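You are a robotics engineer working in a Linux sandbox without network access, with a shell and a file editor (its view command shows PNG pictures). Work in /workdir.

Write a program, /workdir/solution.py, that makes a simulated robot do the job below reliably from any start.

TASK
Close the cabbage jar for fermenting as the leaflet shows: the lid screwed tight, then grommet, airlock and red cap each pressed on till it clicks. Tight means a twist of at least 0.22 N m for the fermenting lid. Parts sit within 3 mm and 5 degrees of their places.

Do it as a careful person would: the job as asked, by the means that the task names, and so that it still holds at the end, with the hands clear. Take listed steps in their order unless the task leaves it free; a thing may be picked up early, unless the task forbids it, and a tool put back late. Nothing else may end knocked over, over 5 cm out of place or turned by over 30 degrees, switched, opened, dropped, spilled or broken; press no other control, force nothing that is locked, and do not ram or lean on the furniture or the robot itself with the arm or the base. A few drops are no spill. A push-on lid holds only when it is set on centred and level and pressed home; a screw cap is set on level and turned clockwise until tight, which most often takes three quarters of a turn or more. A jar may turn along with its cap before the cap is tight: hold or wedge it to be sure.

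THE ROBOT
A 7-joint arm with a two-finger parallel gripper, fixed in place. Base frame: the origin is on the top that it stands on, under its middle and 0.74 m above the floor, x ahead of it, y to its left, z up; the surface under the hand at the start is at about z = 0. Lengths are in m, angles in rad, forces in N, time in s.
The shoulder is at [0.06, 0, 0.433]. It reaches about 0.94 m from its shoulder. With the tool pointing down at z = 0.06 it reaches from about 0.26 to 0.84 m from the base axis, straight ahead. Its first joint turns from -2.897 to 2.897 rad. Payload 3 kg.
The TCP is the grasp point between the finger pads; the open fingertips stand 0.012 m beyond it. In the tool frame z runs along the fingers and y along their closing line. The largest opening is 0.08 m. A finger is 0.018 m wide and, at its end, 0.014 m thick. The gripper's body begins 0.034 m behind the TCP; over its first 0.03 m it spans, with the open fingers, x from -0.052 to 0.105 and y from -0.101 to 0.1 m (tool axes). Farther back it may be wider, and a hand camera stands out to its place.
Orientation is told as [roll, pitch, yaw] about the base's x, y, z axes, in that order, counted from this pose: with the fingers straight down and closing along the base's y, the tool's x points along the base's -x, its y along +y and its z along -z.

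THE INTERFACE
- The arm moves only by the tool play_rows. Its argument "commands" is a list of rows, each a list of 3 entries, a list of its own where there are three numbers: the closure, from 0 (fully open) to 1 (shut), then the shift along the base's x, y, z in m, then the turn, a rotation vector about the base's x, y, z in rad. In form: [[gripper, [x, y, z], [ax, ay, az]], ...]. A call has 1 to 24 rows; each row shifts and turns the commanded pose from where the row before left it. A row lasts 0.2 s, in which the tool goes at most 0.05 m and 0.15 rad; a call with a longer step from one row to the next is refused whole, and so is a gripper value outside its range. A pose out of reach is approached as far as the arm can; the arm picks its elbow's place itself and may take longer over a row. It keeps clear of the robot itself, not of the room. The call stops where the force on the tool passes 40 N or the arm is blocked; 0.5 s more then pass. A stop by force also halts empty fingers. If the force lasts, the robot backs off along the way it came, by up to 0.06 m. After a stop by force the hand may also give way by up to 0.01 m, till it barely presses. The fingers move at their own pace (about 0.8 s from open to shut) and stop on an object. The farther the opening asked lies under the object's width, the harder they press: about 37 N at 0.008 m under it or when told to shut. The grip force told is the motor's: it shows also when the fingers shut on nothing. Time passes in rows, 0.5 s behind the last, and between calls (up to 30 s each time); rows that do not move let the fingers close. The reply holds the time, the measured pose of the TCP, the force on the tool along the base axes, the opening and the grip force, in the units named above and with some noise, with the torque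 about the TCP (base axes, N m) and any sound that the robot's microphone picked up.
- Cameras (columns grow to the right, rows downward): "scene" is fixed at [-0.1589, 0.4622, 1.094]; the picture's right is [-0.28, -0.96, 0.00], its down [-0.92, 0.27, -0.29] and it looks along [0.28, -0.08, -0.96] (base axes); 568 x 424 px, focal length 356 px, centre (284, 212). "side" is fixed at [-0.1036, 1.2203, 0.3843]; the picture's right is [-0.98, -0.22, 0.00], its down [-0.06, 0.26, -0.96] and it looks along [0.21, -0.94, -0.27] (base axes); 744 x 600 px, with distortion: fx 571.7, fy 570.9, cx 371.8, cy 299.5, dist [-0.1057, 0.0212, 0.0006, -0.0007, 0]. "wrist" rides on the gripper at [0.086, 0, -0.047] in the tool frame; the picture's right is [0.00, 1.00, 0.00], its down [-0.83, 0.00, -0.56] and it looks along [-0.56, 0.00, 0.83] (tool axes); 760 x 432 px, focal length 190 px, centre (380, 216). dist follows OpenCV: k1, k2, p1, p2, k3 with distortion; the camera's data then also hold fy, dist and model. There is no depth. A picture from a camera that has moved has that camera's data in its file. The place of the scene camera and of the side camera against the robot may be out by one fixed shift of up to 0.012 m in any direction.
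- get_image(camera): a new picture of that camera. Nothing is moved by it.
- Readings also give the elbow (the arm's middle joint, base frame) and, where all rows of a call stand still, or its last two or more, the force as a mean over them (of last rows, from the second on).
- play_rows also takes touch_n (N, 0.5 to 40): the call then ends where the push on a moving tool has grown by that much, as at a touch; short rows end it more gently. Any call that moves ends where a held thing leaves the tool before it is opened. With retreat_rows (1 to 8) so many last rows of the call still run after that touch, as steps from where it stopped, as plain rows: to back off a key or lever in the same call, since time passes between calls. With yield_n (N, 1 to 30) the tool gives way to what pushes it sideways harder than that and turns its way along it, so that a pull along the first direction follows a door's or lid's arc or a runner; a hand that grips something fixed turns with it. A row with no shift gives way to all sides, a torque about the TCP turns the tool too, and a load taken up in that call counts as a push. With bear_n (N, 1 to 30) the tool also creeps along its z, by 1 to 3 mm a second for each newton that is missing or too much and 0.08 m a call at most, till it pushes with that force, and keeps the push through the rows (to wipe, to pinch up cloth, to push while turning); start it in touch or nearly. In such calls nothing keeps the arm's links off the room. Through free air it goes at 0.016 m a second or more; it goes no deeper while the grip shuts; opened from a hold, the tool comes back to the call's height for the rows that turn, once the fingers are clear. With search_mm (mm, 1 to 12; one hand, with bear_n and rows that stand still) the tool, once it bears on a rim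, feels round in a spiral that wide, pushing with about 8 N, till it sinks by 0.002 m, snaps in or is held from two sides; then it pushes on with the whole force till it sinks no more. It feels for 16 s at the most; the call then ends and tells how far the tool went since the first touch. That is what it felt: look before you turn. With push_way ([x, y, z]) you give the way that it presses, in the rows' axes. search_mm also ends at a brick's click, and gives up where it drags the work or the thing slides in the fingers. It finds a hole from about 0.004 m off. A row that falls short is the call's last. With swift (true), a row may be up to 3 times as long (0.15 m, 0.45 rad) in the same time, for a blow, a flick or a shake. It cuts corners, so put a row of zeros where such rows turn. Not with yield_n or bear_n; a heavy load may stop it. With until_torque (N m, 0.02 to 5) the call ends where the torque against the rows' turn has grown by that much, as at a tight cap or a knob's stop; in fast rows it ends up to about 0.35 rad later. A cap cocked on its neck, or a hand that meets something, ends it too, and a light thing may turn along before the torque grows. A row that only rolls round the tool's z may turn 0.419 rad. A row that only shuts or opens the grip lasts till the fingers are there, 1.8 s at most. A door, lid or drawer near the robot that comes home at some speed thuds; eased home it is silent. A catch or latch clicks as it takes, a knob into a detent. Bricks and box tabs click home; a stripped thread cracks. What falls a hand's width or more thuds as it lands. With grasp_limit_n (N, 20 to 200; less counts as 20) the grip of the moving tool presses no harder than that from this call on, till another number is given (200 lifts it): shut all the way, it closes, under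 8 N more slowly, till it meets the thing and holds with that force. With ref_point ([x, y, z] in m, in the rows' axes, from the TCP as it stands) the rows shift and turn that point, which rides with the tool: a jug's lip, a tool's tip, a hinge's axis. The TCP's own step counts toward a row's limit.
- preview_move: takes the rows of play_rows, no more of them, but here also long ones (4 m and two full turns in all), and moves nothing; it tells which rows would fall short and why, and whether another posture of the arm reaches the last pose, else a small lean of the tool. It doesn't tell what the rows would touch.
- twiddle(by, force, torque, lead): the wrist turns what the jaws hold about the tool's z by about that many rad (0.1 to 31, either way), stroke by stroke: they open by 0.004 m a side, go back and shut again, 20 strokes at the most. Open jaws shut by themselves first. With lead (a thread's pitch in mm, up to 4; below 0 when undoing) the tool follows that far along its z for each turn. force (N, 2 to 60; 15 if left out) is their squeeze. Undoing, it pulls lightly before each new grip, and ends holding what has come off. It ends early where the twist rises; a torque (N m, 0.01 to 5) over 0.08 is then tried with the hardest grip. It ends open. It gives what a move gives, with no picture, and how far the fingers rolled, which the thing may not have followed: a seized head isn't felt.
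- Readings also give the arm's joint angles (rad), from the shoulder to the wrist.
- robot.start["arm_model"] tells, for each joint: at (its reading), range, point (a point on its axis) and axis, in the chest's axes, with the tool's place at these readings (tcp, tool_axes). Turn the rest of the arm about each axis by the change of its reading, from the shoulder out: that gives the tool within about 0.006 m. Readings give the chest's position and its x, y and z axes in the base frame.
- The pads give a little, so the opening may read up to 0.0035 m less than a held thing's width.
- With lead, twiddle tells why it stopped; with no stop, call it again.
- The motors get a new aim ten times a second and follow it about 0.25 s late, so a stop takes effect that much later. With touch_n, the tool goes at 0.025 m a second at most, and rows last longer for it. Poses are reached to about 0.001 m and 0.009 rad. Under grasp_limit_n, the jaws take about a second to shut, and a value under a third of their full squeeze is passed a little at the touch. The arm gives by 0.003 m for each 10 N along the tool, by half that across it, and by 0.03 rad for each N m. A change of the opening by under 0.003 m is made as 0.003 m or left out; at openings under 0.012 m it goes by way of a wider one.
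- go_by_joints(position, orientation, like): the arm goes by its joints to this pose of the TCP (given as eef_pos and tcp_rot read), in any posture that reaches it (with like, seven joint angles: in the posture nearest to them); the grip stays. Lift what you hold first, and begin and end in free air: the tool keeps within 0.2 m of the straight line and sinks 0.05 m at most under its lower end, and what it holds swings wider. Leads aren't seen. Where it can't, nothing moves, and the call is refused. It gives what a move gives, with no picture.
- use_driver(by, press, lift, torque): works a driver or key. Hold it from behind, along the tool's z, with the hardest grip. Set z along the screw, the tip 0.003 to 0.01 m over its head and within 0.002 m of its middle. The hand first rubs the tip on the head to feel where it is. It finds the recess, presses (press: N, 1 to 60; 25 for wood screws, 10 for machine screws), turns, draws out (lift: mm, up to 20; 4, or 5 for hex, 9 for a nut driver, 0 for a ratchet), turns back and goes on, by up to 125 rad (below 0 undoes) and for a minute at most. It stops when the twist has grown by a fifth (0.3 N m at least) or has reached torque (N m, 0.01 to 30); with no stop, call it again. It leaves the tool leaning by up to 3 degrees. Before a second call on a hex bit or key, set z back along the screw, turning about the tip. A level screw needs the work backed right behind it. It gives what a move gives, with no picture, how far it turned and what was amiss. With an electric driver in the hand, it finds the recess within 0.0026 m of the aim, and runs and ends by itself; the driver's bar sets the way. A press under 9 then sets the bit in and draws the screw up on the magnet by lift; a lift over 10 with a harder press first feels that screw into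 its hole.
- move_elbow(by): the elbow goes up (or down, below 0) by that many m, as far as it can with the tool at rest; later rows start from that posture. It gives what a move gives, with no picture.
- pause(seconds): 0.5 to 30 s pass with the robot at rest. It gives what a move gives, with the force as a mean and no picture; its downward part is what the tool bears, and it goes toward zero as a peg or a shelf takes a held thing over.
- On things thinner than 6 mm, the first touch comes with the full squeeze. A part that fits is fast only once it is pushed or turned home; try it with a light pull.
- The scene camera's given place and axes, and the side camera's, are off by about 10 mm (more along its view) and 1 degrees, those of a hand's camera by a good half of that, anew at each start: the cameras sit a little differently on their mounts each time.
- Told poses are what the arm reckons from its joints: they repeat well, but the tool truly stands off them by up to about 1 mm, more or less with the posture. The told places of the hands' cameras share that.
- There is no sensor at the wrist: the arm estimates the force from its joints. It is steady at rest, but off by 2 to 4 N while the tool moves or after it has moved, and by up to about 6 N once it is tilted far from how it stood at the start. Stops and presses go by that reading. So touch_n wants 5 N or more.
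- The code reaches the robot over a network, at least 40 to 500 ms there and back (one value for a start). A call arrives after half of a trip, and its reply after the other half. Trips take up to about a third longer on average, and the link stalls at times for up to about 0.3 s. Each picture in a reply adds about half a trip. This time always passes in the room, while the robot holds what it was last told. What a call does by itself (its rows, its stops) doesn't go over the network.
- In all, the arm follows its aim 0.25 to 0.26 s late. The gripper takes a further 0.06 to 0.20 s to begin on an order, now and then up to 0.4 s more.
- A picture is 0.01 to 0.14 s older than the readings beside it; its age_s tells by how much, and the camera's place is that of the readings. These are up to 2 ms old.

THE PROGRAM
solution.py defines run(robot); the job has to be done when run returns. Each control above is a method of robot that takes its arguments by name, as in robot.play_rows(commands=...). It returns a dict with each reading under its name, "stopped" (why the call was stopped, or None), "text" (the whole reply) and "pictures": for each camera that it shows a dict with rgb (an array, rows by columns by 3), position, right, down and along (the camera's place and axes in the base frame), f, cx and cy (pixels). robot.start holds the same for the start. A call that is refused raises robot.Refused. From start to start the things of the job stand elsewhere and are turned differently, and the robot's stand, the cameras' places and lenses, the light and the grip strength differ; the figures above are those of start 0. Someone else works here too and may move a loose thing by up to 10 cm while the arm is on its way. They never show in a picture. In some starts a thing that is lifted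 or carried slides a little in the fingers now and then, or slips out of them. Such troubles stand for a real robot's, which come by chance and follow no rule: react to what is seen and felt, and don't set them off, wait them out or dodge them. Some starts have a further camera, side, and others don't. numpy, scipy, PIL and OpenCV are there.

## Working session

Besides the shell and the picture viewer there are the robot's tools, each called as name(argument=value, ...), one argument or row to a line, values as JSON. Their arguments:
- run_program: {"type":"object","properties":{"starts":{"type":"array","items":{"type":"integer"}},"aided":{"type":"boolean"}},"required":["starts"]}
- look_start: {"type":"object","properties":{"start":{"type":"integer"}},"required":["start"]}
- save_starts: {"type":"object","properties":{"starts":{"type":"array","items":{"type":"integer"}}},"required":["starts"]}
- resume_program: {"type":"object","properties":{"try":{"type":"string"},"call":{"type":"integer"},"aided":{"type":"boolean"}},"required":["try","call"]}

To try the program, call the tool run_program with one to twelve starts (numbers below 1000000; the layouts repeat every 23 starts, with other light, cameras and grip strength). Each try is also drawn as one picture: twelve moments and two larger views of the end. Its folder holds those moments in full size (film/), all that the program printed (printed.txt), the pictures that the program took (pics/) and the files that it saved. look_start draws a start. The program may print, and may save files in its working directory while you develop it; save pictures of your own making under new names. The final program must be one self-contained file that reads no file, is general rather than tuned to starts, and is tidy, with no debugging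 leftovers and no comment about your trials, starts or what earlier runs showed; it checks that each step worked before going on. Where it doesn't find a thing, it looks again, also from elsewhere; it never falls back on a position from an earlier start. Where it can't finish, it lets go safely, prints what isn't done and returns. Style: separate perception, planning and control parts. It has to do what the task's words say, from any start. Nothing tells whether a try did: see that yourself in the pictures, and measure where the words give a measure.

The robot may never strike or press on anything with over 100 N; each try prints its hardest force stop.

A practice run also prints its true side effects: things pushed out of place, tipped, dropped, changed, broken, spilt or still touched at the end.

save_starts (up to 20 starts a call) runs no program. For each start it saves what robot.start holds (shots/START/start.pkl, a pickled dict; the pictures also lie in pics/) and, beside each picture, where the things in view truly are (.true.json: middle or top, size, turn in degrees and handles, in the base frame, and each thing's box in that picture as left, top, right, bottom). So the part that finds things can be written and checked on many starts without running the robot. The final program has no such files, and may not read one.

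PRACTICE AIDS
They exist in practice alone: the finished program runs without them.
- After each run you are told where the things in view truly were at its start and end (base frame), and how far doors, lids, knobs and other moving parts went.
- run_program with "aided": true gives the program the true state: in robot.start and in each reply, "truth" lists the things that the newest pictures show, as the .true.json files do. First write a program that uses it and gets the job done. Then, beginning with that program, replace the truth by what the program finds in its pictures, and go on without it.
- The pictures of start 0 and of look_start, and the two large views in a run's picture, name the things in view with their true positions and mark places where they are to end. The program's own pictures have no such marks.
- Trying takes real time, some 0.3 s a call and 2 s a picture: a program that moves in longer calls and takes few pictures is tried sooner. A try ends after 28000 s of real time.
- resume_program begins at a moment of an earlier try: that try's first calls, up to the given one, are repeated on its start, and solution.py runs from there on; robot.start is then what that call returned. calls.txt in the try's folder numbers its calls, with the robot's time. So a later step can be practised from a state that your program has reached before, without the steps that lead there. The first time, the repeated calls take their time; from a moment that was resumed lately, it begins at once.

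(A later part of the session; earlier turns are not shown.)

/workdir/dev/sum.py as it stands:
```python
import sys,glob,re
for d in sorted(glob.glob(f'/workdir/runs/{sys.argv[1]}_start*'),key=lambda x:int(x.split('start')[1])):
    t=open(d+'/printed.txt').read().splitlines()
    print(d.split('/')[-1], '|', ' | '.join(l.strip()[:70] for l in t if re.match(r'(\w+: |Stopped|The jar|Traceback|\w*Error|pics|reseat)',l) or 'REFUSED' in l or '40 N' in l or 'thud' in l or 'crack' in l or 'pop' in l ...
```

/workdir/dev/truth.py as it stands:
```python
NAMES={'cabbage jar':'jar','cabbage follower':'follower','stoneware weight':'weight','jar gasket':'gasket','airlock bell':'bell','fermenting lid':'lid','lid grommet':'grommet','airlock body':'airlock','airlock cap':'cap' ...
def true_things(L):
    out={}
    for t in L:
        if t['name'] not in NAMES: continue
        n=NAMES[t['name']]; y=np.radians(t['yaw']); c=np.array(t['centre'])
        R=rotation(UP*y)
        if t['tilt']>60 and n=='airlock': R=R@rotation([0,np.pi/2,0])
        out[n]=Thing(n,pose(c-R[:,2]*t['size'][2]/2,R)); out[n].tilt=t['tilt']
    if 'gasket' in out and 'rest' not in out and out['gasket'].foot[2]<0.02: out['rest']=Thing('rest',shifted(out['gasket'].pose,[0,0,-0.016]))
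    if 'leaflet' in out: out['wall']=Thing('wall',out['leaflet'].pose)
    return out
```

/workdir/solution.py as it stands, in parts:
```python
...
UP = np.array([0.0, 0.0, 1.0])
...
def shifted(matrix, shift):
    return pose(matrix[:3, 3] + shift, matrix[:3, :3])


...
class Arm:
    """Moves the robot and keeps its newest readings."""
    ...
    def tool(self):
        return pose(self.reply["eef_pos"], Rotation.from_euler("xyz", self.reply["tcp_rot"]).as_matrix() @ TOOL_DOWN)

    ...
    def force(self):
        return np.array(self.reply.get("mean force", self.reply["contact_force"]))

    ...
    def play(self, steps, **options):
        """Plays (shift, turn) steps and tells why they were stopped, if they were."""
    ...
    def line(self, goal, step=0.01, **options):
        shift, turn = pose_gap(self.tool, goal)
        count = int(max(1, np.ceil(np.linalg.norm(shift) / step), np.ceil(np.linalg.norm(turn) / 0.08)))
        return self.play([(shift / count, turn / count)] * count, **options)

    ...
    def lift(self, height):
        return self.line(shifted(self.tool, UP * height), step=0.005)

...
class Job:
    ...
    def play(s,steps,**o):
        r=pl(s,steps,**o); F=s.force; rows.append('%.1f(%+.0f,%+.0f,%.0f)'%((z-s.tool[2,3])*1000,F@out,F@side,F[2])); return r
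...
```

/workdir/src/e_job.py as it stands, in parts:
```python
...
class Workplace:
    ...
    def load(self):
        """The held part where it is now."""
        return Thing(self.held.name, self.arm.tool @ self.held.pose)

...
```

run_program(
  starts=[14,15,16,17,18,19,20,22],
  aided=true,
)

```text
start 14: the program ran to its end; ended at 924 s after 512 calls; force stops 0; side effects: none; picture: runs/048_start14/film.png
truly, at the start (base frame, m): cabbage jar middle [0.528, -0.041, 0.075], turned 83.0 degrees; cabbage follower middle [0.391, 0.195, 0.023], turned -171.0 degrees; stoneware weight middle [0.529, 0.307, 0.014], turned 134.0 degrees; jar gasket middle [0.756, 0.052, 0.018], turned -105.0 degrees; airlock bell middle [0.298, -0.023, 0.018], turned 102.0 degrees; fermenting lid middle [0.425, -0.205, 0.019], turned -134.0 degrees; lid grommet middle [0.248, -0.336, 0.009], turned 69.0 degrees; airlock body middle [0.272, 0.076, 0.018], turned 152.0 degrees; airlock cap middle [0.246, -0.249, 0.006], turned 130.0 degrees; gasket rest middle [0.756, 0.052, 0.008], turned -105.0 degrees
truly, at the end (base frame, m): cabbage jar middle [0.527, -0.04, 0.075], turned 81.0 degrees; cabbage follower middle [0.528, -0.041, 0.115], turned -123.0 degrees; stoneware weight middle [0.529, -0.041, 0.111], turned -176.0 degrees; jar gasket middle [0.528, -0.039, 0.132], turned 143.0 degrees; airlock bell middle [0.528, -0.04, 0.208], turned 102.0 degrees; fermenting lid middle [0.527, -0.04, 0.153], turned 103.0 degrees; lid grommet middle [0.527, -0.04, 0.171], turned -23.0 degrees; airlock body middle [0.527, -0.04, 0.201], turned -20.0 degrees; airlock cap middle [0.527, -0.04, 0.238], turned 20.0 degrees; airlock block middle [0.247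, -0.12, 0.012], turned -135.0 degrees
, 0.2487] [-2.3, 0.7, -0.5]
let_go t 873.3 [ 0.5288 -0.04    0.2487]
   HEARD snap t 874.5 [0.5286, -0.0401, 0.2491] [-1.6, 0.3, -0.7]
inspect cap t 876.5 [ 0.5282 -0.0403  0.2753]
  pic 78 fit cap 1 conf 0.84 moved [-0.2  0.2 -0.9] err [ 1.3 -0.1  0.1] tilt 1/0 w 0.0800
press_home cap t 890.4 [ 0.529  -0.0404  0.3046]
   HEARD snap t 907.8 [0.5291, -0.0407, 0.2568] [-2.8, 0.2, -0.2]
   stop t 907.8 [0.5291, -0.0407, 0.2568] [-2.8, 0.2, -0.2] stopped in row 8: the force on the tool changed by as much as was aske
The jar is closed.
withdraw t 909.8 [ 0.529  -0.0407  0.2865]
pics 78 calls 433
                                                                                                                                                                                                                                                                                                                                                                                                                                                                                                                                                                                                                                                                                                                                                                                                                                                                                                                                                                                                                                                                                                                                                                                                                                                                                                                                                                                                                                                                                                                                                                                                                                                                                                                                                                                                                                   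                                                                                                                                         .

start 15: the program ran to its end; ended at 1134 s after 637 calls; force stops 1, the hardest at 40 N; side effects: none; picture: runs/048_start15/film.png
truly, at the start (base frame, m): cabbage jar middle [0.406, 0.235, 0.075], turned 57.0 degrees; cabbage follower middle [0.606, 0.312, 0.023], turned -119.0 degrees; stoneware weight middle [0.761, 0.454, 0.014], turned -136.0 degrees; jar gasket middle [0.846, 0.182, 0.018], turned -130.0 degrees; airlock bell middle [0.34, 0.064, 0.018], turned 101.0 degrees; fermenting lid middle [0.519, -0.074, 0.019], turned -135.0 degrees; lid grommet middle [0.603, 0.07, 0.009], turned -13.0 degrees; airlock body middle [0.515, 0.116, 0.018], turned 118.0 degrees; airlock cap middle [0.296, -0.122, 0.006], turned 34.0 degrees; airlock block middle [0.389, 0.021, 0.012], turned -135.0 degrees
truly, at the end (base frame, m): cabbage jar middle [0.405, 0.234, 0.075], turned 51.0 degrees; cabbage follower middle [0.404, 0.235, 0.115], turned 156.0 degrees; stoneware weight middle [0.404, 0.234, 0.111], turned -161.0 degrees; jar gasket middle [0.404, 0.235, 0.132], turned 106.0 degrees; airlock bell middle [0.34, 0.064, 0.018], turned 101.0 degrees; fermenting lid middle [0.405, 0.234, 0.153], turned 120.0 degrees; lid grommet middle [0.405, 0.234, 0.171], turned -81.0 degrees; airlock body middle [0.515, 0.116, 0.018], turned 118.0 degrees; airlock cap middle [0.296, -0.122, 0.006], turned 34.0 degrees; airlock block middle [0.389, 0.021, 0.012], turned -135.0 degrees
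conf 0.68 moved [-8.3 16.3  0. ] err [-7.7 15.9 -0.2] tilt 90/90 w 0.0480
airlock: it is not where it was
recover airlock t 1089.7 [0.5174 0.1125 0.0248]
find_again airlock t 1094.6 [0.5176 0.1126 0.0743]
  find airlock (array([0.515, 0.115, 0.018]), 'err [-0.1 -1.  -0.2] tilt 90/90')
take airlock t 1116.0 [0.5159 0.1158 0.22  ]
  pic 114 fit airlock 2 conf 0.64 moved [-7.3 16.1  0. ] err [-7.5 15.1 -0.2] tilt 90/90 w 0.0480
airlock: it is not where it was
Stopped: the airlock did not get to its place. Not done: airlock, bell, cap.
withdraw t 1123.2 [0.5166 0.112  0.0946]
pics 114 calls 523
                                                                                                                                                                                                                                                                                                                                                                                                                                                                                                                                                                                                                                                                                                                                                                                                                                                                                                                                                                                                                                                                                                                                                                                                                                                                                                                                                                                                                                                                                                                                                                                                                                                                                                                                                                                                                                                                          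                                                                                                  .

start 16: the program ran to its end; ended at 485 s after 349 calls; force stops 0; side effects: none; picture: runs/048_start16/film.png
truly, at the start (base frame, m): cabbage jar middle [0.343, -0.195, 0.075], turned -14.0 degrees; cabbage follower middle [0.261, 0.049, 0.023], turned -170.0 degrees; stoneware weight middle [0.204, 0.201, 0.014], turned 27.0 degrees; jar gasket middle [0.545, 0.02, 0.018], turned -124.0 degrees; airlock bell middle [0.24, -0.548, 0.018], turned 114.0 degrees; fermenting lid middle [0.32, -0.435, 0.019], turned 101.0 degrees; lid grommet middle [0.208, -0.247, 0.009], turned 110.0 degrees; airlock body middle [0.187, -0.56, 0.018], turned 2.0 degrees; airlock cap middle [0.489, -0.538, 0.006], turned -121.0 degrees; airlock block middle [0.184, -0.425, 0.012], turned -93.0 degrees
truly, at the end (base frame, m): cabbage jar middle [0.343, -0.195, 0.075], turned -14.0 degrees; cabbage follower middle [0.343, -0.195, 0.115], turned 161.0 degrees; stoneware weight middle [0.649, -0.217, 0.014], turned -30.0 degrees; jar gasket middle [0.545, 0.02, 0.018], turned -124.0 degrees; airlock bell middle [0.24, -0.548, 0.018], turned 114.0 degrees; fermenting lid middle [0.32, -0.435, 0.019], turned 101.0 degrees; lid grommet middle [0.208, -0.247, 0.009], turned 110.0 degrees; airlock body middle [0.187, -0.56, 0.018], turned 2.0 degrees; airlock cap middle [0.489, -0.538, 0.006], turned -121.0 degrees; airlock block middle [0.184, -0.425, 0.012], turned -93.0 degrees
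n weight t 384.5 [0.0728 0.4134 0.4701]
  find weight None
  find weight None
weight: it is not in sight
recover weight t 412.9 [ 0.0732 -0.4138  0.4198]
find_again weight t 416.2 [ 0.0732 -0.4132  0.4703]
  find weight None
  find weight None
weight: it is not in sight
recover weight t 446.4 [0.0727 0.4136 0.42  ]
find_again weight t 449.8 [0.0731 0.4136 0.47  ]
  find weight None
  find weight None
weight: it is not in sight
Stopped: the weight did not get to its place. Not done: weight, gasket, lid, grommet, airlock, bell, cap.
withdraw t 480.2 [ 0.0729 -0.4135  0.4197]
pics 86 calls 263
                                                                                                                                                                                                                                                                                                                                                                                                                                                                                                                                                                                                                                                                                                                                                                                                                                                                                                                                                                                                                                                                                                                                                                                                                                                                                                                                                                                                                                                                                                                                                                                                                                                                                                                                                                                                                                                                          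                                                                                                  .

start 17: the program ran to its end; ended at 943 s after 588 calls; force stops 0; side effects: none; picture: runs/048_start17/film.png
truly, at the start (base frame, m): cabbage jar middle [0.429, -0.361, 0.075], turned 61.0 degrees; cabbage follower middle [0.119, -0.214, 0.023], turned 66.0 degrees; stoneware weight middle [0.276, 0.079, 0.014], turned -121.0 degrees; jar gasket middle [0.449, -0.117, 0.018], turned -65.0 degrees; airlock bell middle [0.371, -0.75, 0.018], turned -100.0 degrees; fermenting lid middle [0.365, -0.599, 0.019], turned -85.0 degrees; lid grommet middle [0.217, -0.352, 0.009], turned -7.0 degrees; airlock body middle [0.18, -0.44, 0.018], turned 43.0 degrees; airlock cap middle [0.136, -0.652, 0.006], turned 8.0 degrees; airlock block middle [0.15, -0.487, 0.012], turned -59.0 degrees
truly, at the end (base frame, m): cabbage jar middle [0.428, -0.361, 0.075], turned 55.0 degrees; cabbage follower middle [0.429, -0.362, 0.115], turned 79.0 degrees; stoneware weight middle [0.43, -0.362, 0.111], turned 134.0 degrees; jar gasket middle [0.429, -0.362, 0.132], turned 120.0 degrees; airlock bell middle [0.428, -0.362, 0.208], turned 109.0 degrees; fermenting lid middle [0.428, -0.361, 0.153], turned -132.0 degrees; lid grommet middle [0.428, -0.361, 0.171], turned -143.0 degrees; airlock body middle [0.428, -0.361, 0.201], turned 49.0 degrees; airlock cap middle [0.429, -0.362, 0.238], turned 127.0 degrees; gasket rest middle [0.449, -0.117, 0.008], turned -65.0 degrees
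 -0.3608, 0.249] [-1.1, 1.8, 0.9]
let_go t 905.8 [ 0.4297 -0.3608  0.249 ]
   HEARD snap t 906.8 [0.4292, -0.3602, 0.2487] [-1.2, 1.9, 1.8]
inspect cap t 908.6 [ 0.4289 -0.3605  0.2758]
  pic 85 fit cap 1 conf 0.78 moved [-1.  -0.2 -0.7] err [0.7 0.1 0.3] tilt 2/0 w 0.0800
press_home cap t 919.8 [ 0.4297 -0.3616  0.3051]
   HEARD snap t 932.1 [0.4297, -0.3621, 0.2563] [-2.8, 0.8, 2.7]
   stop t 932.1 [0.4297, -0.3621, 0.2563] [-2.8, 0.8, 2.7] stopped in row 8: the force on the tool changed by as much as was aske
The jar is closed.
withdraw t 934.1 [ 0.4295 -0.3617  0.2864]
pics 85 calls 503
                                                                                                                                                                                                                                                                                                                                                                                                                                                                                                                                                                                                                                                                                                                                                                                                                                                                                                                                                                                                                                                                                                                                                                                                                                                                                                                                                                                                                                                                                                                                                                                                                                                                                                                                                                                                                                                                          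                                                                                                  .

start 18: the program ran to its end; ended at 449 s after 259 calls; force stops 0; side effects: none; picture: runs/048_start18/film.png
truly, at the start (base frame, m): cabbage jar middle [0.353, -0.09, 0.075], turned 144.0 degrees; cabbage follower middle [0.565, 0.129, 0.023], turned -103.0 degrees; stoneware weight middle [0.473, 0.311, 0.014], turned -81.0 degrees; jar gasket middle [0.691, -0.084, 0.018], turned -166.0 degrees; airlock bell middle [0.028, -0.218, 0.018], turned -110.0 degrees; fermenting lid middle [0.281, -0.303, 0.019], turned 110.0 degrees; lid grommet middle [0.459, -0.227, 0.009], turned 1.0 degrees; airlock body middle [0.326, 0.128, 0.018], turned 148.0 degrees; airlock cap middle [0.067, -0.322, 0.006], turned -3.0 degrees; sauerkraut leaflet middle [0.399, -0.51, 0.133], turned -130.0 degrees; airlock block middle [0.177, -0.191, 0.012], turned -135.0 degrees
truly, at the end (base frame, m): cabbage jar middle [0.353, -0.09, 0.075], turned 144.0 degrees; cabbage follower middle [0.353, -0.09, 0.115], turned -133.0 degrees; stoneware weight middle [0.353, -0.09, 0.111], turned -141.0 degrees; jar gasket middle [0.353, -0.09, 0.132], turned 83.0 degrees; airlock bell middle [0.028, -0.218, 0.018], turned -110.0 degrees; fermenting lid middle [0.353, -0.09, 0.159], turned 141.0 degrees; lid grommet middle [0.459, -0.227, 0.009], turned 1.0 degrees; airlock body middle [0.326, 0.128, 0.018], turned 148.0 degrees; airlock cap middle [0.067, -0.322, 0.006], turned -3.0 degrees; airlock block middle [0.177, -0.191, 0.012], turned -135.0 degrees
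s no way there
recover lid t 423.4 [ 0.4041 -0.1026  0.237 ]
find_jar_again lid t 429.5 [ 0.4036 -0.1027  0.2863]
  pic 53 stack jar conf [0.48] moved [0.3 0.7 0. ] err [-0.1  1.1  0. ] tilt 0/0
  pic 53 fit lid 1 conf 0.53 moved [-0.1 -0.8 -0.2] err [-0.2  0.3 -0.6] tilt 0/0 w 0.0798
  pic 53 fit lid 9 conf 0.53 moved [ 0.  0. -0.] err [-0.2  0.3 -0.6] tilt 0/0 w 0.0798
screw_lid t 440.4 [ 0.4043 -0.1026  0.2371]
lid: the arm finds no way there
Stopped: the lid did not get to its place. Not done: lid, grommet, airlock, bell, cap.
withdraw t 440.4 [ 0.4043 -0.1026  0.2371]
pics 53 calls 206
                                                                                                                                                                                                                                                                                                                                                                                                                                                                                                                                                                                                                                                                                                                                                                                                                                                                                                                                                                                                                                                                                                                                                                                                                                                                                                                                                                                                                                                                                                                                                                                                                                                                                                                                                                                                                                                                          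                                                                                                  .

start 19: the program ran to its end; ended at 729 s after 439 calls; force stops 0; side effects: none; picture: runs/048_start19/film.png
truly, at the start (base frame, m): cabbage jar middle [0.315, 0.314, 0.075], turned -93.0 degrees; cabbage follower middle [0.116, 0.279, 0.023], turned 26.0 degrees; stoneware weight middle [0.186, 0.509, 0.014], turned 169.0 degrees; jar gasket middle [0.359, 0.58, 0.018], turned -70.0 degrees; airlock bell middle [0.479, -0.129, 0.018], turned -89.0 degrees; fermenting lid middle [0.504, 0.356, 0.019], turned 87.0 degrees; lid grommet middle [0.484, -0.028, 0.009], turned -43.0 degrees; airlock body middle [0.327, 0.143, 0.018], turned 9.0 degrees; airlock cap middle [0.46, -0.062, 0.006], turned 99.0 degrees; gasket rest middle [0.359, 0.58, 0.008], turned -70.0 degrees
truly, at the end (base frame, m): cabbage jar middle [0.315, 0.313, 0.075], turned -96.0 degrees; cabbage follower middle [0.315, 0.313, 0.115], turned -20.0 degrees; stoneware weight middle [0.316, 0.313, 0.111], turned 37.0 degrees; jar gasket middle [0.315, 0.312, 0.132], turned -71.0 degrees; airlock bell middle [0.479, -0.129, 0.018], turned -89.0 degrees; fermenting lid middle [0.315, 0.313, 0.153], turned 116.0 degrees; lid grommet middle [0.436, 0.153, 0.01], turned 18.0 degrees; airlock body middle [0.327, 0.143, 0.018], turned 9.0 degrees; airlock cap middle [0.46, -0.062, 0.006], turned 99.0 degrees; airlock block middle [0.232, 0.088, 0.012], turned -110.0 degrees; sauerkraut leaflet middle [0.671, 0.039, 0.133], turned -89.0 degrees
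here it was
recover grommet t 688.4 [0.4335 0.1549 0.0211]
find_again grommet t 692.5 [0.4336 0.1546 0.071 ]
  find grommet (array([0.435, 0.155, 0.009]), 'err [-1.4  1.7 -1.1] tilt 0/64')
take grommet t 706.2 [0.4333 0.1544 0.2199]
  pic 82 fit grommet 1 conf 0.44 moved [-1.8 -0.2  0. ] err [-3.2  1.5 -1.1] tilt 0/64 w 0.0449
  pic 83 fit grommet 1 conf 0.26 moved [1.5 0.3 0. ] err [-1.7  1.9 -1.1] tilt 0/64 w 0.0449
grommet: it is not where it was
Stopped: the grommet did not get to its place. Not done: grommet, airlock, bell, cap.
withdraw t 719.1 [0.4331 0.1546 0.0222]
pics 83 calls 356
                                                                                                                                                                                                                                                                                                                                                                                                                                                                                                                                                                                                                                                                                                                                                                                                                                                                                                                                                                                                                                                                                                                                                                                                                                                                                                                                                                                                                                                                                                                                                                                                                                                                                                                                                                                                                                                                          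                                                                                                  .

start 20: the program ran to its end; ended at 768 s after 492 calls; force stops 0; side effects: none; picture: runs/048_start20/film.png
truly, at the start (base frame, m): cabbage jar middle [0.384, 0.086, 0.075], turned -84.0 degrees; cabbage follower middle [0.231, 0.268, 0.023], turned -147.0 degrees; stoneware weight middle [0.238, 0.513, 0.014], turned -165.0 degrees; jar gasket middle [0.444, 0.363, 0.018], turned -51.0 degrees; airlock bell middle [0.249, -0.266, 0.018], turned -43.0 degrees; fermenting lid middle [0.402, -0.11, 0.019], turned -124.0 degrees; lid grommet middle [0.36, -0.256, 0.009], turned -103.0 degrees; airlock body middle [0.244, 0.103, 0.018], turned -162.0 degrees; airlock cap middle [0.395, -0.325, 0.006], turned 140.0 degrees; sauerkraut leaflet middle [0.621, -0.236, 0.133], turned -88.0 degrees; airlock block middle [0.26, -0.11, 0.012], turned -90.0 degrees
truly, at the end (base frame, m): cabbage jar middle [0.382, 0.086, 0.075], turned -87.0 degrees; cabbage follower middle [0.382, 0.087, 0.115], turned 159.0 degrees; stoneware weight middle [0.383, 0.087, 0.111], turned 136.0 degrees; jar gasket middle [0.382, 0.087, 0.132], turned -42.0 degrees; airlock bell middle [0.382, 0.086, 0.208], turned 27.0 degrees; fermenting lid middle [0.382, 0.086, 0.153], turned 93.0 degrees; lid grommet middle [0.382, 0.086, 0.171], turned -57.0 degrees; airlock body middle [0.382, 0.086, 0.201], turned 1.0 degrees; airlock cap middle [0.382, 0.086, 0.239], turned -165.0 degrees; airlock block middle [0.26, -0.11, 0.012], turned -90.0 degrees
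.9] tilt 0/2 w 0.0413
  pic 73 stack airlock conf [0.81] moved [-0.2 -0.1  0. ] err [-1.3 -0.6  0. ] tilt 0/0
let_go t 725.3 [0.3829 0.087  0.2523]
inspect cap t 728.2 [0.3823 0.0866 0.2783]
  pic 75 fit cap 1 conf 0.81 moved [ 0.8  0.5 -0.4] err [-0.5 -0.  -0.4] tilt 1/0 w 0.0799
press_home cap t 743.6 [0.3809 0.0859 0.3052]
   HEARD snap t 755.8 [0.3811, 0.0853, 0.2571] [-0.7, 1.9, 1.8]
   stop t 755.8 [0.3811, 0.0853, 0.2571] [-0.7, 1.9, 1.8] stopped in row 8: the force on the tool changed by as much as was aske
The jar is closed.
withdraw t 757.8 [0.3808 0.0856 0.2876]
pics 75 calls 417
                                                                                                                                                                                                                                                                                                                                                                                                                                                                                                                                                                                                                                                                                                                                                                                                                                                                                                                                                                                                                                                                                                                                                                                                                                                                                                                                                                                                                                                                                                                                                                                                                                                                                                                                                                                                                                                                          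                                                                                                  .

start 22: the program ran to its end; ended at 991 s after 560 calls; force stops 0; side effects: none; picture: runs/048_start22/film.png
truly, at the start (base frame, m): cabbage jar middle [0.318, 0.411, 0.075], turned 141.0 degrees; cabbage follower middle [0.17, 0.616, 0.023], turned 3.0 degrees; stoneware weight middle [0.125, 0.786, 0.014], turned 39.0 degrees; jar gasket middle [0.331, 0.691, 0.018], turned -93.0 degrees; airlock bell middle [0.184, 0.395, 0.018], turned 24.0 degrees; fermenting lid middle [0.289, 0.176, 0.019], turned -6.0 degrees; lid grommet middle [0.289, -0.029, 0.009], turned -55.0 degrees; airlock body middle [0.08, 0.394, 0.018], turned -138.0 degrees; airlock cap middle [0.313, 0.042, 0.006], turned 154.0 degrees; airlock block middle [0.16, 0.19, 0.012], turned -90.0 degrees
truly, at the end (base frame, m): cabbage jar middle [0.318, 0.411, 0.075], turned 139.0 degrees; cabbage follower middle [0.318, 0.411, 0.115], turned -90.0 degrees; stoneware weight middle [0.319, 0.412, 0.111], turned 7.0 degrees; jar gasket middle [0.319, 0.41, 0.132], turned -97.0 degrees; airlock bell middle [0.317, 0.41, 0.208], turned -24.0 degrees; fermenting lid middle [0.318, 0.411, 0.153], turned -168.0 degrees; lid grommet middle [0.318, 0.411, 0.171], turned 18.0 degrees; airlock body middle [0.318, 0.411, 0.201], turned 40.0 degrees; airlock cap middle [0.318, 0.411, 0.237], turned -156.0 degrees; airlock block middle [0.16, 0.19, 0.012], turned -90.0 degrees
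 cap t 938.8 [0.3181 0.4117 0.2814]
  pic 82 fit cap 1 conf 0.85 moved [ 0.6 -0.4 -2. ] err [-0.7  0.4 -2. ] tilt 1/0 w 0.0800
press_home cap t 949.9 [0.3169 0.4121 0.3049]
   stop t 963.8 [0.3162, 0.4122, 0.2563] [-1.5, -0.9, 2.3] stopped in row 7: the force on the tool changed by as much as was aske
   HEARD snap t 975.3 [0.3161, 0.4123, 0.2551] [-1.0, 0.4, 10.1]
   press 0.0(-2,+1,2) 0.1(-2,+1,4) 0.2(-1,+1,6) 0.2(-1,+1,6) 0.3(-2,+2,8) 0.4(-1,+2,10) 0.4(-1,+2,10) 1.2(-0,+1,10) 1.2(-0,+1,6) 0.5(+2,+1,-1) catches 3
The jar is closed.
withdraw t 980.4 [0.3164 0.4124 0.2863]
pics 82 calls 478
                                                                                                                                                                                                                                                                                                                                                                                                                                                                                                                                                                                                                                                                                                                                                                                                                                                                                                                                                                                                                                                                                                                                                                                                                                                                                                                                                                                                                                                                                                                                                                                                                                                                                                                                                                                                                                                                          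                                                                                                  .
```

```bash
cd /workdir; python3 dev/sum.py 048 | cut -c1-700; for s in 14 17 20; do echo == $s; grep -n "HEARD" runs/048_start$s/printed.txt | cut -c1-150; sed -n '/^set_on_jar cap/,$p' runs/048_start$s/printed.txt | cut -c1-200 | head -24; done
```

```text
048_start14 | weight: it is not where it was | REFUSED [-0.8   0.47 -0.31  2.81 -0.86 -0.18 -3.19] [-0.49 -0.51 -0.55 | HEARD pop t 873.3 [0.5288, -0.04, 0.2487] [-2.3, 0.7, -0.5] | The jar is closed. | pics 78 calls 433
048_start15 | gasket: it is not where it was | gasket: it is not where it was | gasket: it is not where it was | gasket: it is not where it was | gasket: it is not where it was | stop t 743.4 [0.6054, 0.0687, 0.0222] [-0.1, -2.5, 0.8] stopped in row | airlock: it is not where it was | airlock: it is not where it was | airlock: it is not where it was | airlock: it is not where it was | airlock: it is not where it was | airlock: it is not where it was | airlock: it is not where it was | airlock: it is not where it was | Stopped: the airlock did not get to its place. Not done: airlock, bell | pics 114 calls 523
048_start16 | weight: it is not where it was | weight: it is not where it was | weight: it is not in sight | weight: it is not in sight | weight: it is not in sight | weight: it is not in sight | weight: it is not in sight | weight: it is not in sight | Stopped: the weight did not get to its place. Not done: weight, gasket | pics 86 calls 263
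048_start17 | airlock: it is not where it was | HEARD pop t 700.5 [0.4311, -0.3667, 0.2299] [-0.3, -0.4, 1.8] | reseat t 755.4 [ 0.4295 -0.3617  0.2841] | HEARD pop t 905.8 [0.4297, -0.3608, 0.249] [-1.1, 1.8, 0.9] | The jar is closed. | pics 85 calls 503
048_start18 | lid: the arm finds no way there | lid: the arm finds no way there | lid: the arm finds no way there | lid: the arm finds no way there | lid: the arm finds no way there | lid: the arm finds no way there | lid: the arm finds no way there | lid: the arm finds no way there | Stopped: the lid did not get to its place. Not done: lid, grommet, air | pics 53 calls 206
048_start19 | follower: it has slipped out of the fingers | HEARD thud t 502.3 [0.448, 0.1545, 0.1865] [-1.4, 0.3, -1.3] | grommet: it has slipped out of the fingers | grommet: it is not where it was | grommet: it is not where it was | grommet: it is not where it was | grommet: it is not where it was | grommet: it is not where it was | grommet: it is not where it was | grommet: it is not where it was | Stopped: the grommet did not get to its place. Not done: grommet, airl | pics 83 calls 356
048_start20 | The jar is closed. | pics 75 calls 417
048_start22 | grommet: it has slipped out of the fingers | grommet: it has slipped out of the fingers | bell: it is not where it was | The jar is closed. | pics 82 calls 478
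== 14
89:   HEARD snap t 583.4 [0.5292, -0.0408, 0.1923] [-4.6, -0.6, 17.5]
116:   HEARD snap t 744.5 [0.5282, -0.0404, 0.2524] [-2.7, 0.6, 15.1]
141:   HEARD pop t 873.3 [0.5288, -0.04, 0.2487] [-2.3, 0.7, -0.5]
143:   HEARD snap t 874.5 [0.5286, -0.0401, 0.2491] [-1.6, 0.3, -0.7]
147:   HEARD snap t 907.8 [0.5291, -0.0407, 0.2568] [-2.8, 0.2, -0.2]
set_on_jar cap t 846.4 [ 0.2461 -0.2499  0.085 ]
   REFUSED [-0.8   0.47 -0.31  2.81 -0.86 -0.18 -3.19] [-0.49 -0.51 -0.55  2.97 -0.43  0.66 -3.59]
  pic 75 fit cap 1 conf 0.83 moved [ 0.8 -0.2  0.4] err [-0.2 -1.2  0.7] tilt 0/0 w 0.0410
  pic 75 stack airlock conf [0.69] moved [-0.4  0.1  0. ] err [ 1.4 -0.1  0. ] tilt 0/0
  pic 76 fit cap 1 conf 0.83 moved [ 0.  -0.3  0.4] err [ 0.3 -1.2  0.4] tilt 0/0 w 0.0410
  pic 76 stack airlock conf [0.66] moved [ 0.1 -0.1  0. ] err [ 1.5 -0.2  0. ] tilt 0/0
   HEARD pop t 873.3 [0.5288, -0.04, 0.2487] [-2.3, 0.7, -0.5]
let_go t 873.3 [ 0.5288 -0.04    0.2487]
   HEARD snap t 874.5 [0.5286, -0.0401, 0.2491] [-1.6, 0.3, -0.7]
inspect cap t 876.5 [ 0.5282 -0.0403  0.2753]
  pic 78 fit cap 1 conf 0.84 moved [-0.2  0.2 -0.9] err [ 1.3 -0.1  0.1] tilt 1/0 w 0.0800
press_home cap t 890.4 [ 0.529  -0.0404  0.3046]
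   HEARD snap t 907.8 [0.5291, -0.0407, 0.2568] [-2.8, 0.2, -0.2]
   stop t 907.8 [0.5291, -0.0407, 0.2568] [-2.8, 0.2, -0.2] stopped in row 8: the force on the tool changed by as much as was aske
The jar is closed.
withdraw t 909.8 [ 0.529  -0.0407  0.2865]
pics 78 calls 433
                                                                                                                                                                                                        
== 17
105:   HEARD snap t 605.3 [0.4282, -0.3602, 0.192] [-3.1, -0.3, 21.8]
126:   HEARD pop t 700.5 [0.4311, -0.3667, 0.2299] [-0.3, -0.4, 1.8]
131:   HEARD snap t 750.9 [0.4302, -0.3615, 0.2529] [0.1, 0.5, 18.6]
136:   HEARD snap t 794.0 [0.4308, -0.3613, 0.252] [-1.1, 2.3, 20.1]
160:   HEARD pop t 905.8 [0.4297, -0.3608, 0.249] [-1.1, 1.8, 0.9]
162:   HEARD snap t 906.8 [0.4292, -0.3602, 0.2487] [-1.2, 1.9, 1.8]
166:   HEARD snap t 932.1 [0.4297, -0.3621, 0.2563] [-2.8, 0.8, 2.7]
set_on_jar cap t 888.1 [ 0.1364 -0.651   0.0854]
  pic 82 fit cap 1 conf 0.79 moved [ 0.8 -0.9  0.6] err [-0.8 -1.   0.7] tilt 0/0 w 0.0409
  pic 82 stack airlock conf [0.72] moved [ 0.6 -1.5  0. ] err [ 1.2 -1.   0. ] tilt 0/0
  pic 83 fit cap 1 conf 0.79 moved [ 0.5  0.1 -0.1] err [-0.1 -1.1  0.5] tilt 0/0 w 0.0409
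  pic 83 stack airlock conf [0.65] moved [0.5 0.4 0. ] err [ 1.7 -0.7  0. ] tilt 0/0
   HEARD pop t 905.8 [0.4297, -0.3608, 0.249] [-1.1, 1.8, 0.9]
let_go t 905.8 [ 0.4297 -0.3608  0.249 ]
   HEARD snap t 906.8 [0.4292, -0.3602, 0.2487] [-1.2, 1.9, 1.8]
inspect cap t 908.6 [ 0.4289 -0.3605  0.2758]
  pic 85 fit cap 1 conf 0.78 moved [-1.  -0.2 -0.7] err [0.7 0.1 0.3] tilt 2/0 w 0.0800
press_home cap t 919.8 [ 0.4297 -0.3616  0.3051]
   HEARD snap t 932.1 [0.4297, -0.3621, 0.2563] [-2.8, 0.8, 2.7]
   stop t 932.1 [0.4297, -0.3621, 0.2563] [-2.8, 0.8, 2.7] stopped in row 8: the force on the tool changed by as much as was aske
The jar is closed.
withdraw t 934.1 [ 0.4295 -0.3617  0.2864]
pics 85 calls 503
                                                                                                                                                                                                        
== 20
85:   HEARD snap t 475.4 [0.3819, 0.0853, 0.1928] [-4.6, -1.2, 9.1]
112:   HEARD snap t 627.3 [0.3828, 0.0856, 0.2528] [-1.2, 0.6, 16.2]
140:   HEARD snap t 755.8 [0.3811, 0.0853, 0.2571] [-0.7, 1.9, 1.8]
set_on_jar cap t 712.9 [ 0.3949 -0.3254  0.0868]
  pic 72 fit cap 1 conf 0.57 moved [-0.5  0.2 -0.7] err [-1.4 -0.7 -1.8] tilt 0/2 w 0.0413
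  pic 72 stack airlock conf [0.82] moved [-0.2 -0.1  0. ] err [-1.1 -0.5  0. ] tilt 0/0
  pic 73 fit cap 1 conf 0.57 moved [-0.6 -0.  -0.6] err [-2.2 -1.4 -1.9] tilt 0/2 w 0.0413
  pic 73 stack airlock conf [0.81] moved [-0.2 -0.1  0. ] err [-1.3 -0.6  0. ] tilt 0/0
let_go t 725.3 [0.3829 0.087  0.2523]
inspect cap t 728.2 [0.3823 0.0866 0.2783]
  pic 75 fit cap 1 conf 0.81 moved [ 0.8  0.5 -0.4] err [-0.5 -0.  -0.4] tilt 1/0 w 0.0799
press_home cap t 743.6 [0.3809 0.0859 0.3052]
   HEARD snap t 755.8 [0.3811, 0.0853, 0.2571] [-0.7, 1.9, 1.8]
   stop t 755.8 [0.3811, 0.0853, 0.2571] [-0.7, 1.9, 1.8] stopped in row 8: the force on the tool changed by as much as was aske
The jar is closed.
withdraw t 757.8 [0.3808 0.0856 0.2876]
pics 75 calls 417
                                                                                                                                                                                                        
```

```bash
cd /workdir; tail -14 runs/048_start20/calls.txt; python3 - <<'EOF'
import json,glob
f=glob.glob('/workdir/start0/pics/*')
print(f)
j=json.load(open(glob.glob('/workdir/shots/0/pics/*scene.true.json')[0])); print(j.keys()); print([ (k,v) for k,v in j.items() if k!='things']); print(j['things'][8])
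EOF
```

```text
479 748.7 s go_by_joints
480 750.1 s play_rows
481 750.9 s play_rows
482 751.7 s play_rows
483 752.5 s play_rows
484 753.7 s play_rows
485 755.8 s play_rows
486 757.8 s play_rows
487 758.7 s play_rows
488 761.3 s play_rows
489 762.7 s play_rows
490 764.5 s go_by_joints
491 766.5 s go_by_joints
492 768.3 s go_by_joints
['/workdir/start0/pics/000_scene.png', '/workdir/start0/pics/000_wrist.json', '/workdir/start0/pics/000_scene.json', '/workdir/start0/pics/000_wrist.png', '/workdir/start0/pics/000_side.json', '/workdir/start0/pics/000_side.png']
dict_keys(['time_s', 'things'])
[('time_s', 0.0)]
{'name': 'airlock cap', 'centre': [0.155, 0.293, 0.006], 'size': [0.042, 0.042, 0.012], 'yaw': -43.0, 'tilt': 0, 'foot_top_z': [0.0, 0.012], 'box': [302, 201, 315, 214]}
```

View /workdir/runs/048_start20/film.png

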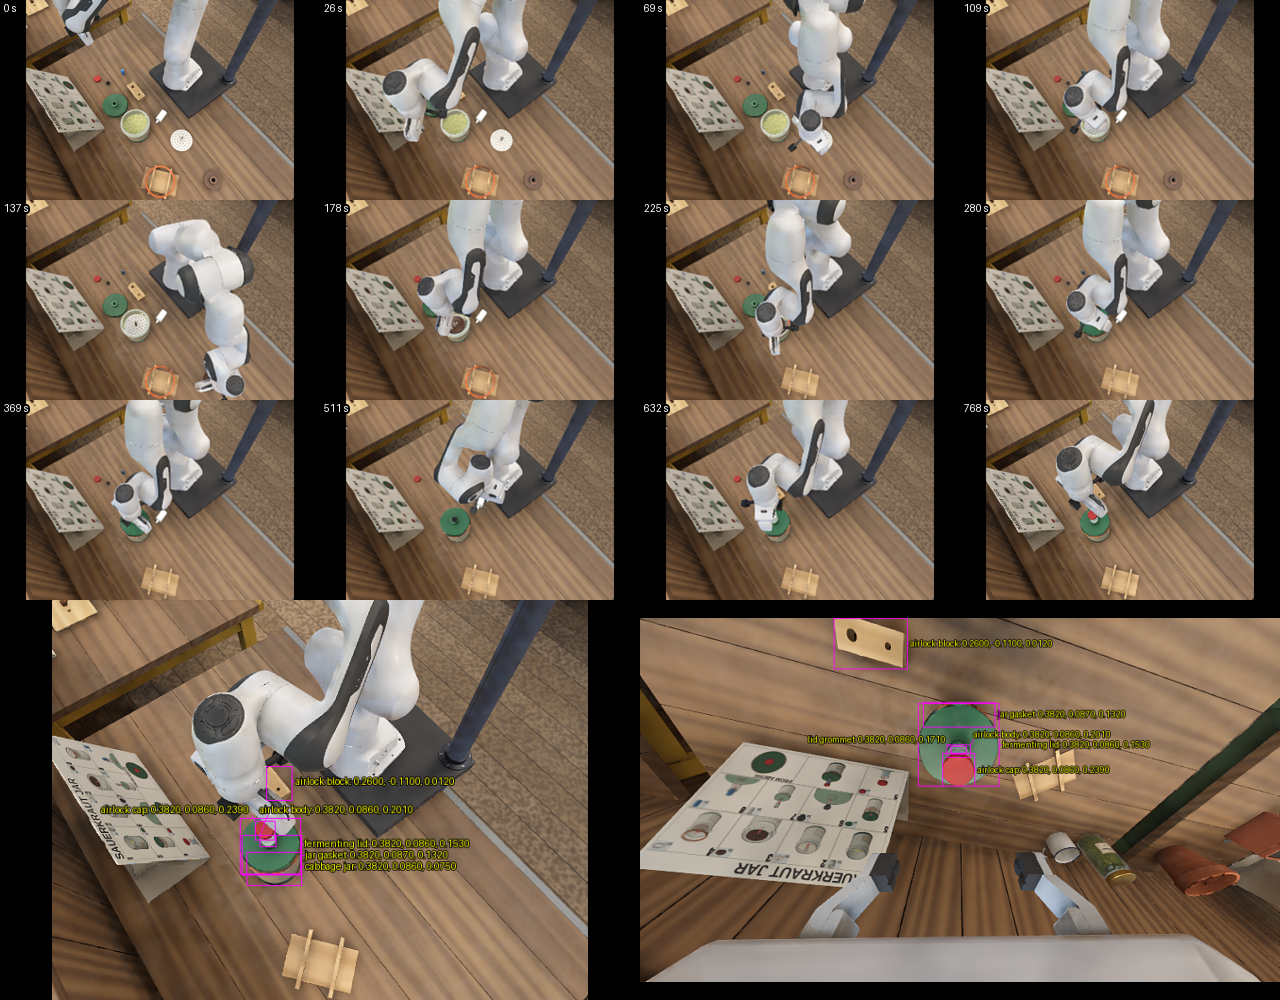

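```bash
cd /workdir; cat > dev/probe_cap.py <<'EOF'
def run(robot):
    arm=Arm(robot); Z=np.zeros(3)
    def T():
        o=robot.get_image(camera='wrist'); t={NAMES.get(t['name']):t for t in o['truth']}
        return [(k,t[k]['centre'],t[k]['foot_top_z'],t[k]['tilt']) for k in ('grommet','airlock','cap') if k in t]
    print(arm.reply['eef_pos'],T())
    arm.line(shifted(arm.tool,UP*(0.259-arm.tool[2,3])),step=0.002)
    for i in range(40):
        arm.play([(-UP*0.0004,Z),Arm.STILL,Arm.STILL]); print(arm.reply['eef_pos'],arm.force.round(1),arm.reply.get('heard'))
        if arm.force[2]>24: break
    arm.lift(0.02); print(T())
EOF
cat src/*.py dev/truth.py dev/probe_cap.py > solution.py
```

```text
(no output)
```

resume_program(
  try="048_start20",
  call=484,
  aided=true,
)

```text
start 20: the program ran to its end; ended at 791 s after 33 calls; force stops 0; side effects: none; picture: runs/049_start20/film.png
truly, at the start (base frame, m): cabbage jar middle [0.384, 0.086, 0.075], turned -84.0 degrees; cabbage follower middle [0.231, 0.268, 0.023], turned -147.0 degrees; stoneware weight middle [0.238, 0.513, 0.014], turned -165.0 degrees; jar gasket middle [0.444, 0.363, 0.018], turned -51.0 degrees; airlock bell middle [0.249, -0.266, 0.018], turned -43.0 degrees; fermenting lid middle [0.402, -0.11, 0.019], turned -124.0 degrees; lid grommet middle [0.36, -0.256, 0.009], turned -103.0 degrees; airlock body middle [0.244, 0.103, 0.018], turned -162.0 degrees; airlock cap middle [0.395, -0.325, 0.006], turned 140.0 degrees; sauerkraut leaflet middle [0.621, -0.236, 0.133], turned -88.0 degrees; airlock block middle [0.26, -0.11, 0.012], turned -90.0 degrees
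truly, at the end (base frame, m): cabbage jar middle [0.382, 0.086, 0.075], turned -87.0 degrees; cabbage follower middle [0.382, 0.087, 0.115], turned 159.0 degrees; stoneware weight middle [0.383, 0.087, 0.111], turned 136.0 degrees; jar gasket middle [0.382, 0.087, 0.132], turned -42.0 degrees; airlock bell middle [0.382, 0.087, 0.208], turned 27.0 degrees; fermenting lid middle [0.382, 0.086, 0.153], turned 93.0 degrees; lid grommet middle [0.383, 0.087, 0.171], turned -57.0 degrees; airlock body middle [0.383, 0.087, 0.201], turned 1.0 degrees; airlock cap middle [0.382, 0.087, 0.238], turned -165.0 degrees; airlock block middle [0.26, -0.11, 0.012], turned -90.0 degrees; gasket rest middle [0.443, 0.363, 0.008], turned -51.0 degrees; sauerkraut leaflet middle [0.621, -0.236, 0.133], turned -88.0 degrees
[0.3803, 0.0849, 0.26] [('grommet', [0.382, 0.086, 0.171], [0.162, 0.18], 0), ('airlock', [0.382, 0.086, 0.201], [0.162, 0.24], 0), ('cap', [0.382, 0.086, 0.239], [0.233, 0.245], 0)]
[0.3802, 0.0848, 0.2592] [-0.6  0.2  2. ] None
[0.3802, 0.0848, 0.2592] [-0.6  0.2  2. ] None
[0.3803, 0.0849, 0.2584] [-1.3  0.2  1.3] None
[0.3803, 0.0849, 0.2584] [-1.3  0.1  1.3] None
[0.3805, 0.0849, 0.2579] [-1.2 -0.   1. ] None
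[0.3804, 0.0848, 0.2576] [-1.1 -0.1  0.7] None
[0.3806, 0.085, 0.2573] [-0.9  0.   2.4] snap
[0.3805, 0.085, 0.2573] [-0.7  0.1  2.6] None
[0.3807, 0.085, 0.2573] [-1.2 -0.   4.2] None
[0.3807, 0.085, 0.2573] [-1.2 -0.1  4.2] None
[0.3808, 0.085, 0.2573] [-2.1 -0.3  7. ] None
[0.3809, 0.085, 0.2573] [-1.9 -0.3  6.9] None
[0.381, 0.0851, 0.2572] [-3.2 -0.6  9.8] None
[0.3811, 0.0851, 0.2572] [-3.1 -0.6  9.7] None
[0.3811, 0.0851, 0.2572] [-3.  -0.6  9.7] None
[0.3816, 0.085, 0.2567] [-3.5 -0.4 11.9] pop
[0.3814, 0.0849, 0.2567] [-3.3 -0.5 11.5] None
[0.3817, 0.085, 0.2567] [-2.9 -0.4 11.2] None
[0.3814, 0.085, 0.2566] [-2.  -0.9 13.8] None
[0.3815, 0.085, 0.2566] [-2.  -0.9 13.8] None
[0.3815, 0.085, 0.2566] [-2.  -0.9 13.8] None
[0.3815, 0.0851, 0.2566] [-2.3 -1.  16.3] None
[0.3815, 0.0851, 0.2566] [-2.2 -0.8 16.3] None
[0.3817, 0.0852, 0.2566] [-3.  -1.  18.9] None
[0.3818, 0.0852, 0.2566] [-2.9 -0.9 18.9] None
[0.3819, 0.0853, 0.2566] [-3.2 -1.1 19.1] None
[0.3822, 0.0854, 0.2565] [-3.8 -1.5 21.8] None
[0.3822, 0.0854, 0.2565] [-3.7 -1.4 21.7] None
[0.3825, 0.0855, 0.2565] [-4.3 -0.5 24.6] None
[('grommet', [0.383, 0.087, 0.171], [0.162, 0.18], 0), ('airlock', [0.383, 0.087, 0.201], [0.162, 0.24], 0), ('cap', [0.382, 0.087, 0.238], [0.232, 0.244], 0)]
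```

```bash
cd /workdir; for s in 20 14 17 22; do echo == $s; grep -B2 "   press " runs/048_start$s/printed.txt | cut -c1-420; done
```

```text
== 20
   stop t 469.4 [0.3827, 0.0852, 0.1939] [-1.8, -0.2, 3.3] stopped in row 6: the force on the tool changed by as much as was aske
   HEARD snap t 475.4 [0.3819, 0.0853, 0.1928] [-4.6, -1.2, 9.1]
   press 0.0(-1,+0,2) 0.0(-2,-0,4) 0.0(-2,-0,4) 0.0(-2,-0,8) 1.1(-4,+0,7) 1.1(-3,+0,5) 0.2(-2,+1,-0) catches 1
--
   stop t 615.2 [0.3825, 0.0857, 0.2539] [-0.9, 0.4, 2.7] stopped in row 7: the force on the tool changed by as much as was aske
   HEARD snap t 627.3 [0.3828, 0.0856, 0.2528] [-1.2, 0.6, 16.2]
   press 0.0(-1,+1,2) 0.1(-1,+1,4) 0.1(-1,-1,7) 0.1(-0,+1,6) 0.2(+0,+1,8) 0.3(-3,-0,11) 0.3(-1,-0,13) 0.3(-1,-0,13) 0.4(-1,+1,16) 1.1(-1,+1,16) 1.1(+1,-0,8) 0.1(-1,+0,1) catches 2
== 14
   stop t 564.7 [0.5292, -0.0407, 0.1936] [-2.6, -0.5, -0.7] stopped in row 8: the force on the tool changed by as much as was aske
   HEARD snap t 583.4 [0.5292, -0.0408, 0.1923] [-4.6, -0.6, 17.5]
   press 0.0(-3,-1,-1) 0.0(-3,-1,1) 0.0(-2,-1,3) 0.0(-2,-1,3) 0.1(-4,-1,6) 0.1(-3,-1,8) 0.2(-5,+0,11) 0.2(-2,-0,10) 0.2(-4,-1,12) 0.2(-3,-0,14) 0.3(-4,-0,17) 0.3(-4,-1,17) 1.3(-5,-1,18) 1.3(-2,-1,8) 0.1(-3,-1,-1) catches 1
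--
   stop t 728.6 [0.5295, -0.0407, 0.2538] [-3.1, 1.0, 0.4] stopped in row 10: the force on the tool changed by as much as was ask
   HEARD snap t 744.5 [0.5282, -0.0404, 0.2524] [-2.7, 0.6, 15.1]
   press 0.0(-3,+1,-0) 0.1(-3,+0,2) 0.2(-3,+1,4) 0.2(-3,+1,4) 0.2(-3,+1,6) 0.3(-3,+0,8) 0.3(-4,+1,10) 0.3(-3,-0,10) 0.3(-4,-0,13) 0.4(-3,+0,14) 1.4(-3,+0,15) 1.3(-3,+2,6) 0.2(-2,+0,-1) catches 2
== 17
   stop t 588.2 [0.4287, -0.3605, 0.1933] [-2.9, 0.0, 1.7] stopped in row 7: the force on the tool changed by as much as was aske
   HEARD snap t 605.3 [0.4282, -0.3602, 0.192] [-3.1, -0.3, 21.8]
   press -0.1(-2,-2,2) 0.1(-2,-2,4) 0.2(-3,-2,7) 0.2(-3,-2,7) 0.2(-2,-1,9) 0.2(-1,-2,10) 0.3(-4,-3,13) 0.3(-2,-2,13) 0.3(-3,-2,15) 0.4(-4,-2,17) 0.4(-5,-2,20) 0.4(-3,-1,19) 0.5(-2,-2,21) 1.3(-2,-2,22) 1.2(-1,-2,11) 0.5(-2,-1,2) catches 1
--
   stop t 735.0 [0.4303, -0.3623, 0.2544] [-0.7, 0.4, 3.9] stopped in row 7: the force on the tool changed by as much as was aske
   HEARD snap t 750.9 [0.4302, -0.3615, 0.2529] [0.1, 0.5, 18.6]
   press 0.0(-1,-0,4) 0.1(-1,+0,6) 0.1(-1,+1,6) 0.1(-1,+0,8) 0.2(-3,+1,9) 0.3(-1,+1,11) 0.3(-1,+1,11) 0.3(-1,+1,13) 0.4(-2,+1,15) 0.5(-2,+1,17) 0.7(-2,-0,19) 0.6(-1,+0,19) 1.5(-0,+0,19) 1.3(-1,+0,11) 0.3(-2,+1,2) catches 1
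--
   stop t 776.9 [0.4312, -0.3616, 0.2532] [-2.4, 0.9, 2.4] stopped in row 9: the force on the tool changed by as much as was aske
   HEARD snap t 794.0 [0.4308, -0.3613, 0.252] [-1.1, 2.3, 20.1]
   press -0.2(-2,-1,2) 0.0(-2,-1,4) 0.1(-2,-1,7) 0.1(-2,-1,7) 0.2(-1,-1,8) 0.1(-2,-1,10) 0.2(-2,-1,12) 0.2(-1,-1,12) 0.2(-3,+0,14) 0.3(-3,-0,16) 0.3(-2,+0,18) 0.3(-2,+0,18) 0.4(-2,+0,20) 1.2(-2,+1,20) 1.1(+0,-0,9) 0.5(-1,-1,2) catches 2
== 22
   stop t 664.4 [0.3179, 0.4123, 0.1927] [-1.0, 1.7, 1.4] stopped in row 8: the force on the tool changed by as much as was aske
   HEARD snap t 684.6 [0.3176, 0.4121, 0.1917] [-0.5, -0.2, 22.2]
   press 0.0(+1,+2,1) 0.0(+1,+2,3) 0.1(+1,+1,5) 0.1(+1,+1,5) 0.1(-1,+1,9) 0.1(+0,+3,10) 0.2(-1,+1,13) 0.2(-1,+1,13) 0.2(+1,+3,14) 0.2(-0,+1,17) 0.3(-1,+3,19) 0.3(-1,+2,19) 0.3(+0,+2,21) 1.0(-0,+0,22) 1.0(-0,+4,11) 0.1(-1,+2,0) catches 1
--
   stop t 773.1 [0.3177, 0.4124, 0.253] [-0.4, 0.7, 1.2] stopped in row 10: the force on the tool changed by as much as was ask
   HEARD snap t 789.0 [0.317, 0.412, 0.2518] [-2.0, 0.0, 16.6]
   press -0.2(+0,+1,1) -0.1(-0,+2,3) 0.0(-1,+2,5) 0.0(-1,+2,5) 0.0(-0,+2,7) 0.1(-0,+2,9) 0.2(-1,+2,11) 0.2(-1,+2,11) 0.2(-0,+2,13) 0.2(-0,+3,16) 1.2(-1,+2,17) 1.1(-1,+2,8) 0.3(+0,+3,1) catches 2
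--
   stop t 963.8 [0.3162, 0.4122, 0.2563] [-1.5, -0.9, 2.3] stopped in row 7: the force on the tool changed by as much as was aske
   HEARD snap t 975.3 [0.3161, 0.4123, 0.2551] [-1.0, 0.4, 10.1]
   press 0.0(-2,+1,2) 0.1(-2,+1,4) 0.2(-1,+1,6) 0.2(-1,+1,6) 0.3(-2,+2,8) 0.4(-1,+2,10) 0.4(-1,+2,10) 1.2(-0,+1,10) 1.2(-0,+1,6) 0.5(+2,+1,-1) catches 3
```

```bash
cd /workdir; grep -rh -o "HEARD [^0-9]*" runs/*/printed.txt | sort | uniq -c | sort -rn | head -20; grep -rh -i "heard:" runs/*/printed.txt | sort | uniq -c | head; grep -rh -o -i "['\[ :][a-z]*\(snap\|pop\)[a-z, ]*\(snap\|pop\)" runs/*/printed.txt | sort | uniq -c | head; grep -n "t 873.3\|t 874.5" runs/048_start14/printed.txt; grep -n "87[0-9]\.[0-9] s\|86[5-9]\.[0-9] s" runs/048_start14/calls.txt
```

```text
     57 HEARD snap t 
      9 HEARD pop t 
      6 HEARD thud t 
      1 HEARD snap, pop t 
      1 HEARD pop 
      1  snap, pop
141:   HEARD pop t 873.3 [0.5288, -0.04, 0.2487] [-2.3, 0.7, -0.5]
142:let_go t 873.3 [ 0.5288 -0.04    0.2487]
143:   HEARD snap t 874.5 [0.5286, -0.0401, 0.2491] [-1.6, 0.3, -0.7]
476:476 865.0 s play_rows
477:477 865.4 s get_image
478:478 866.7 s play_rows
479:479 867.8 s play_rows
480:480 868.8 s play_rows
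481:481 869.8 s play_rows
482:482 873.3 s play_rows
483:483 874.5 s play_rows
484:484 876.5 s play_rows
485:485 878.0 s play_rows
```

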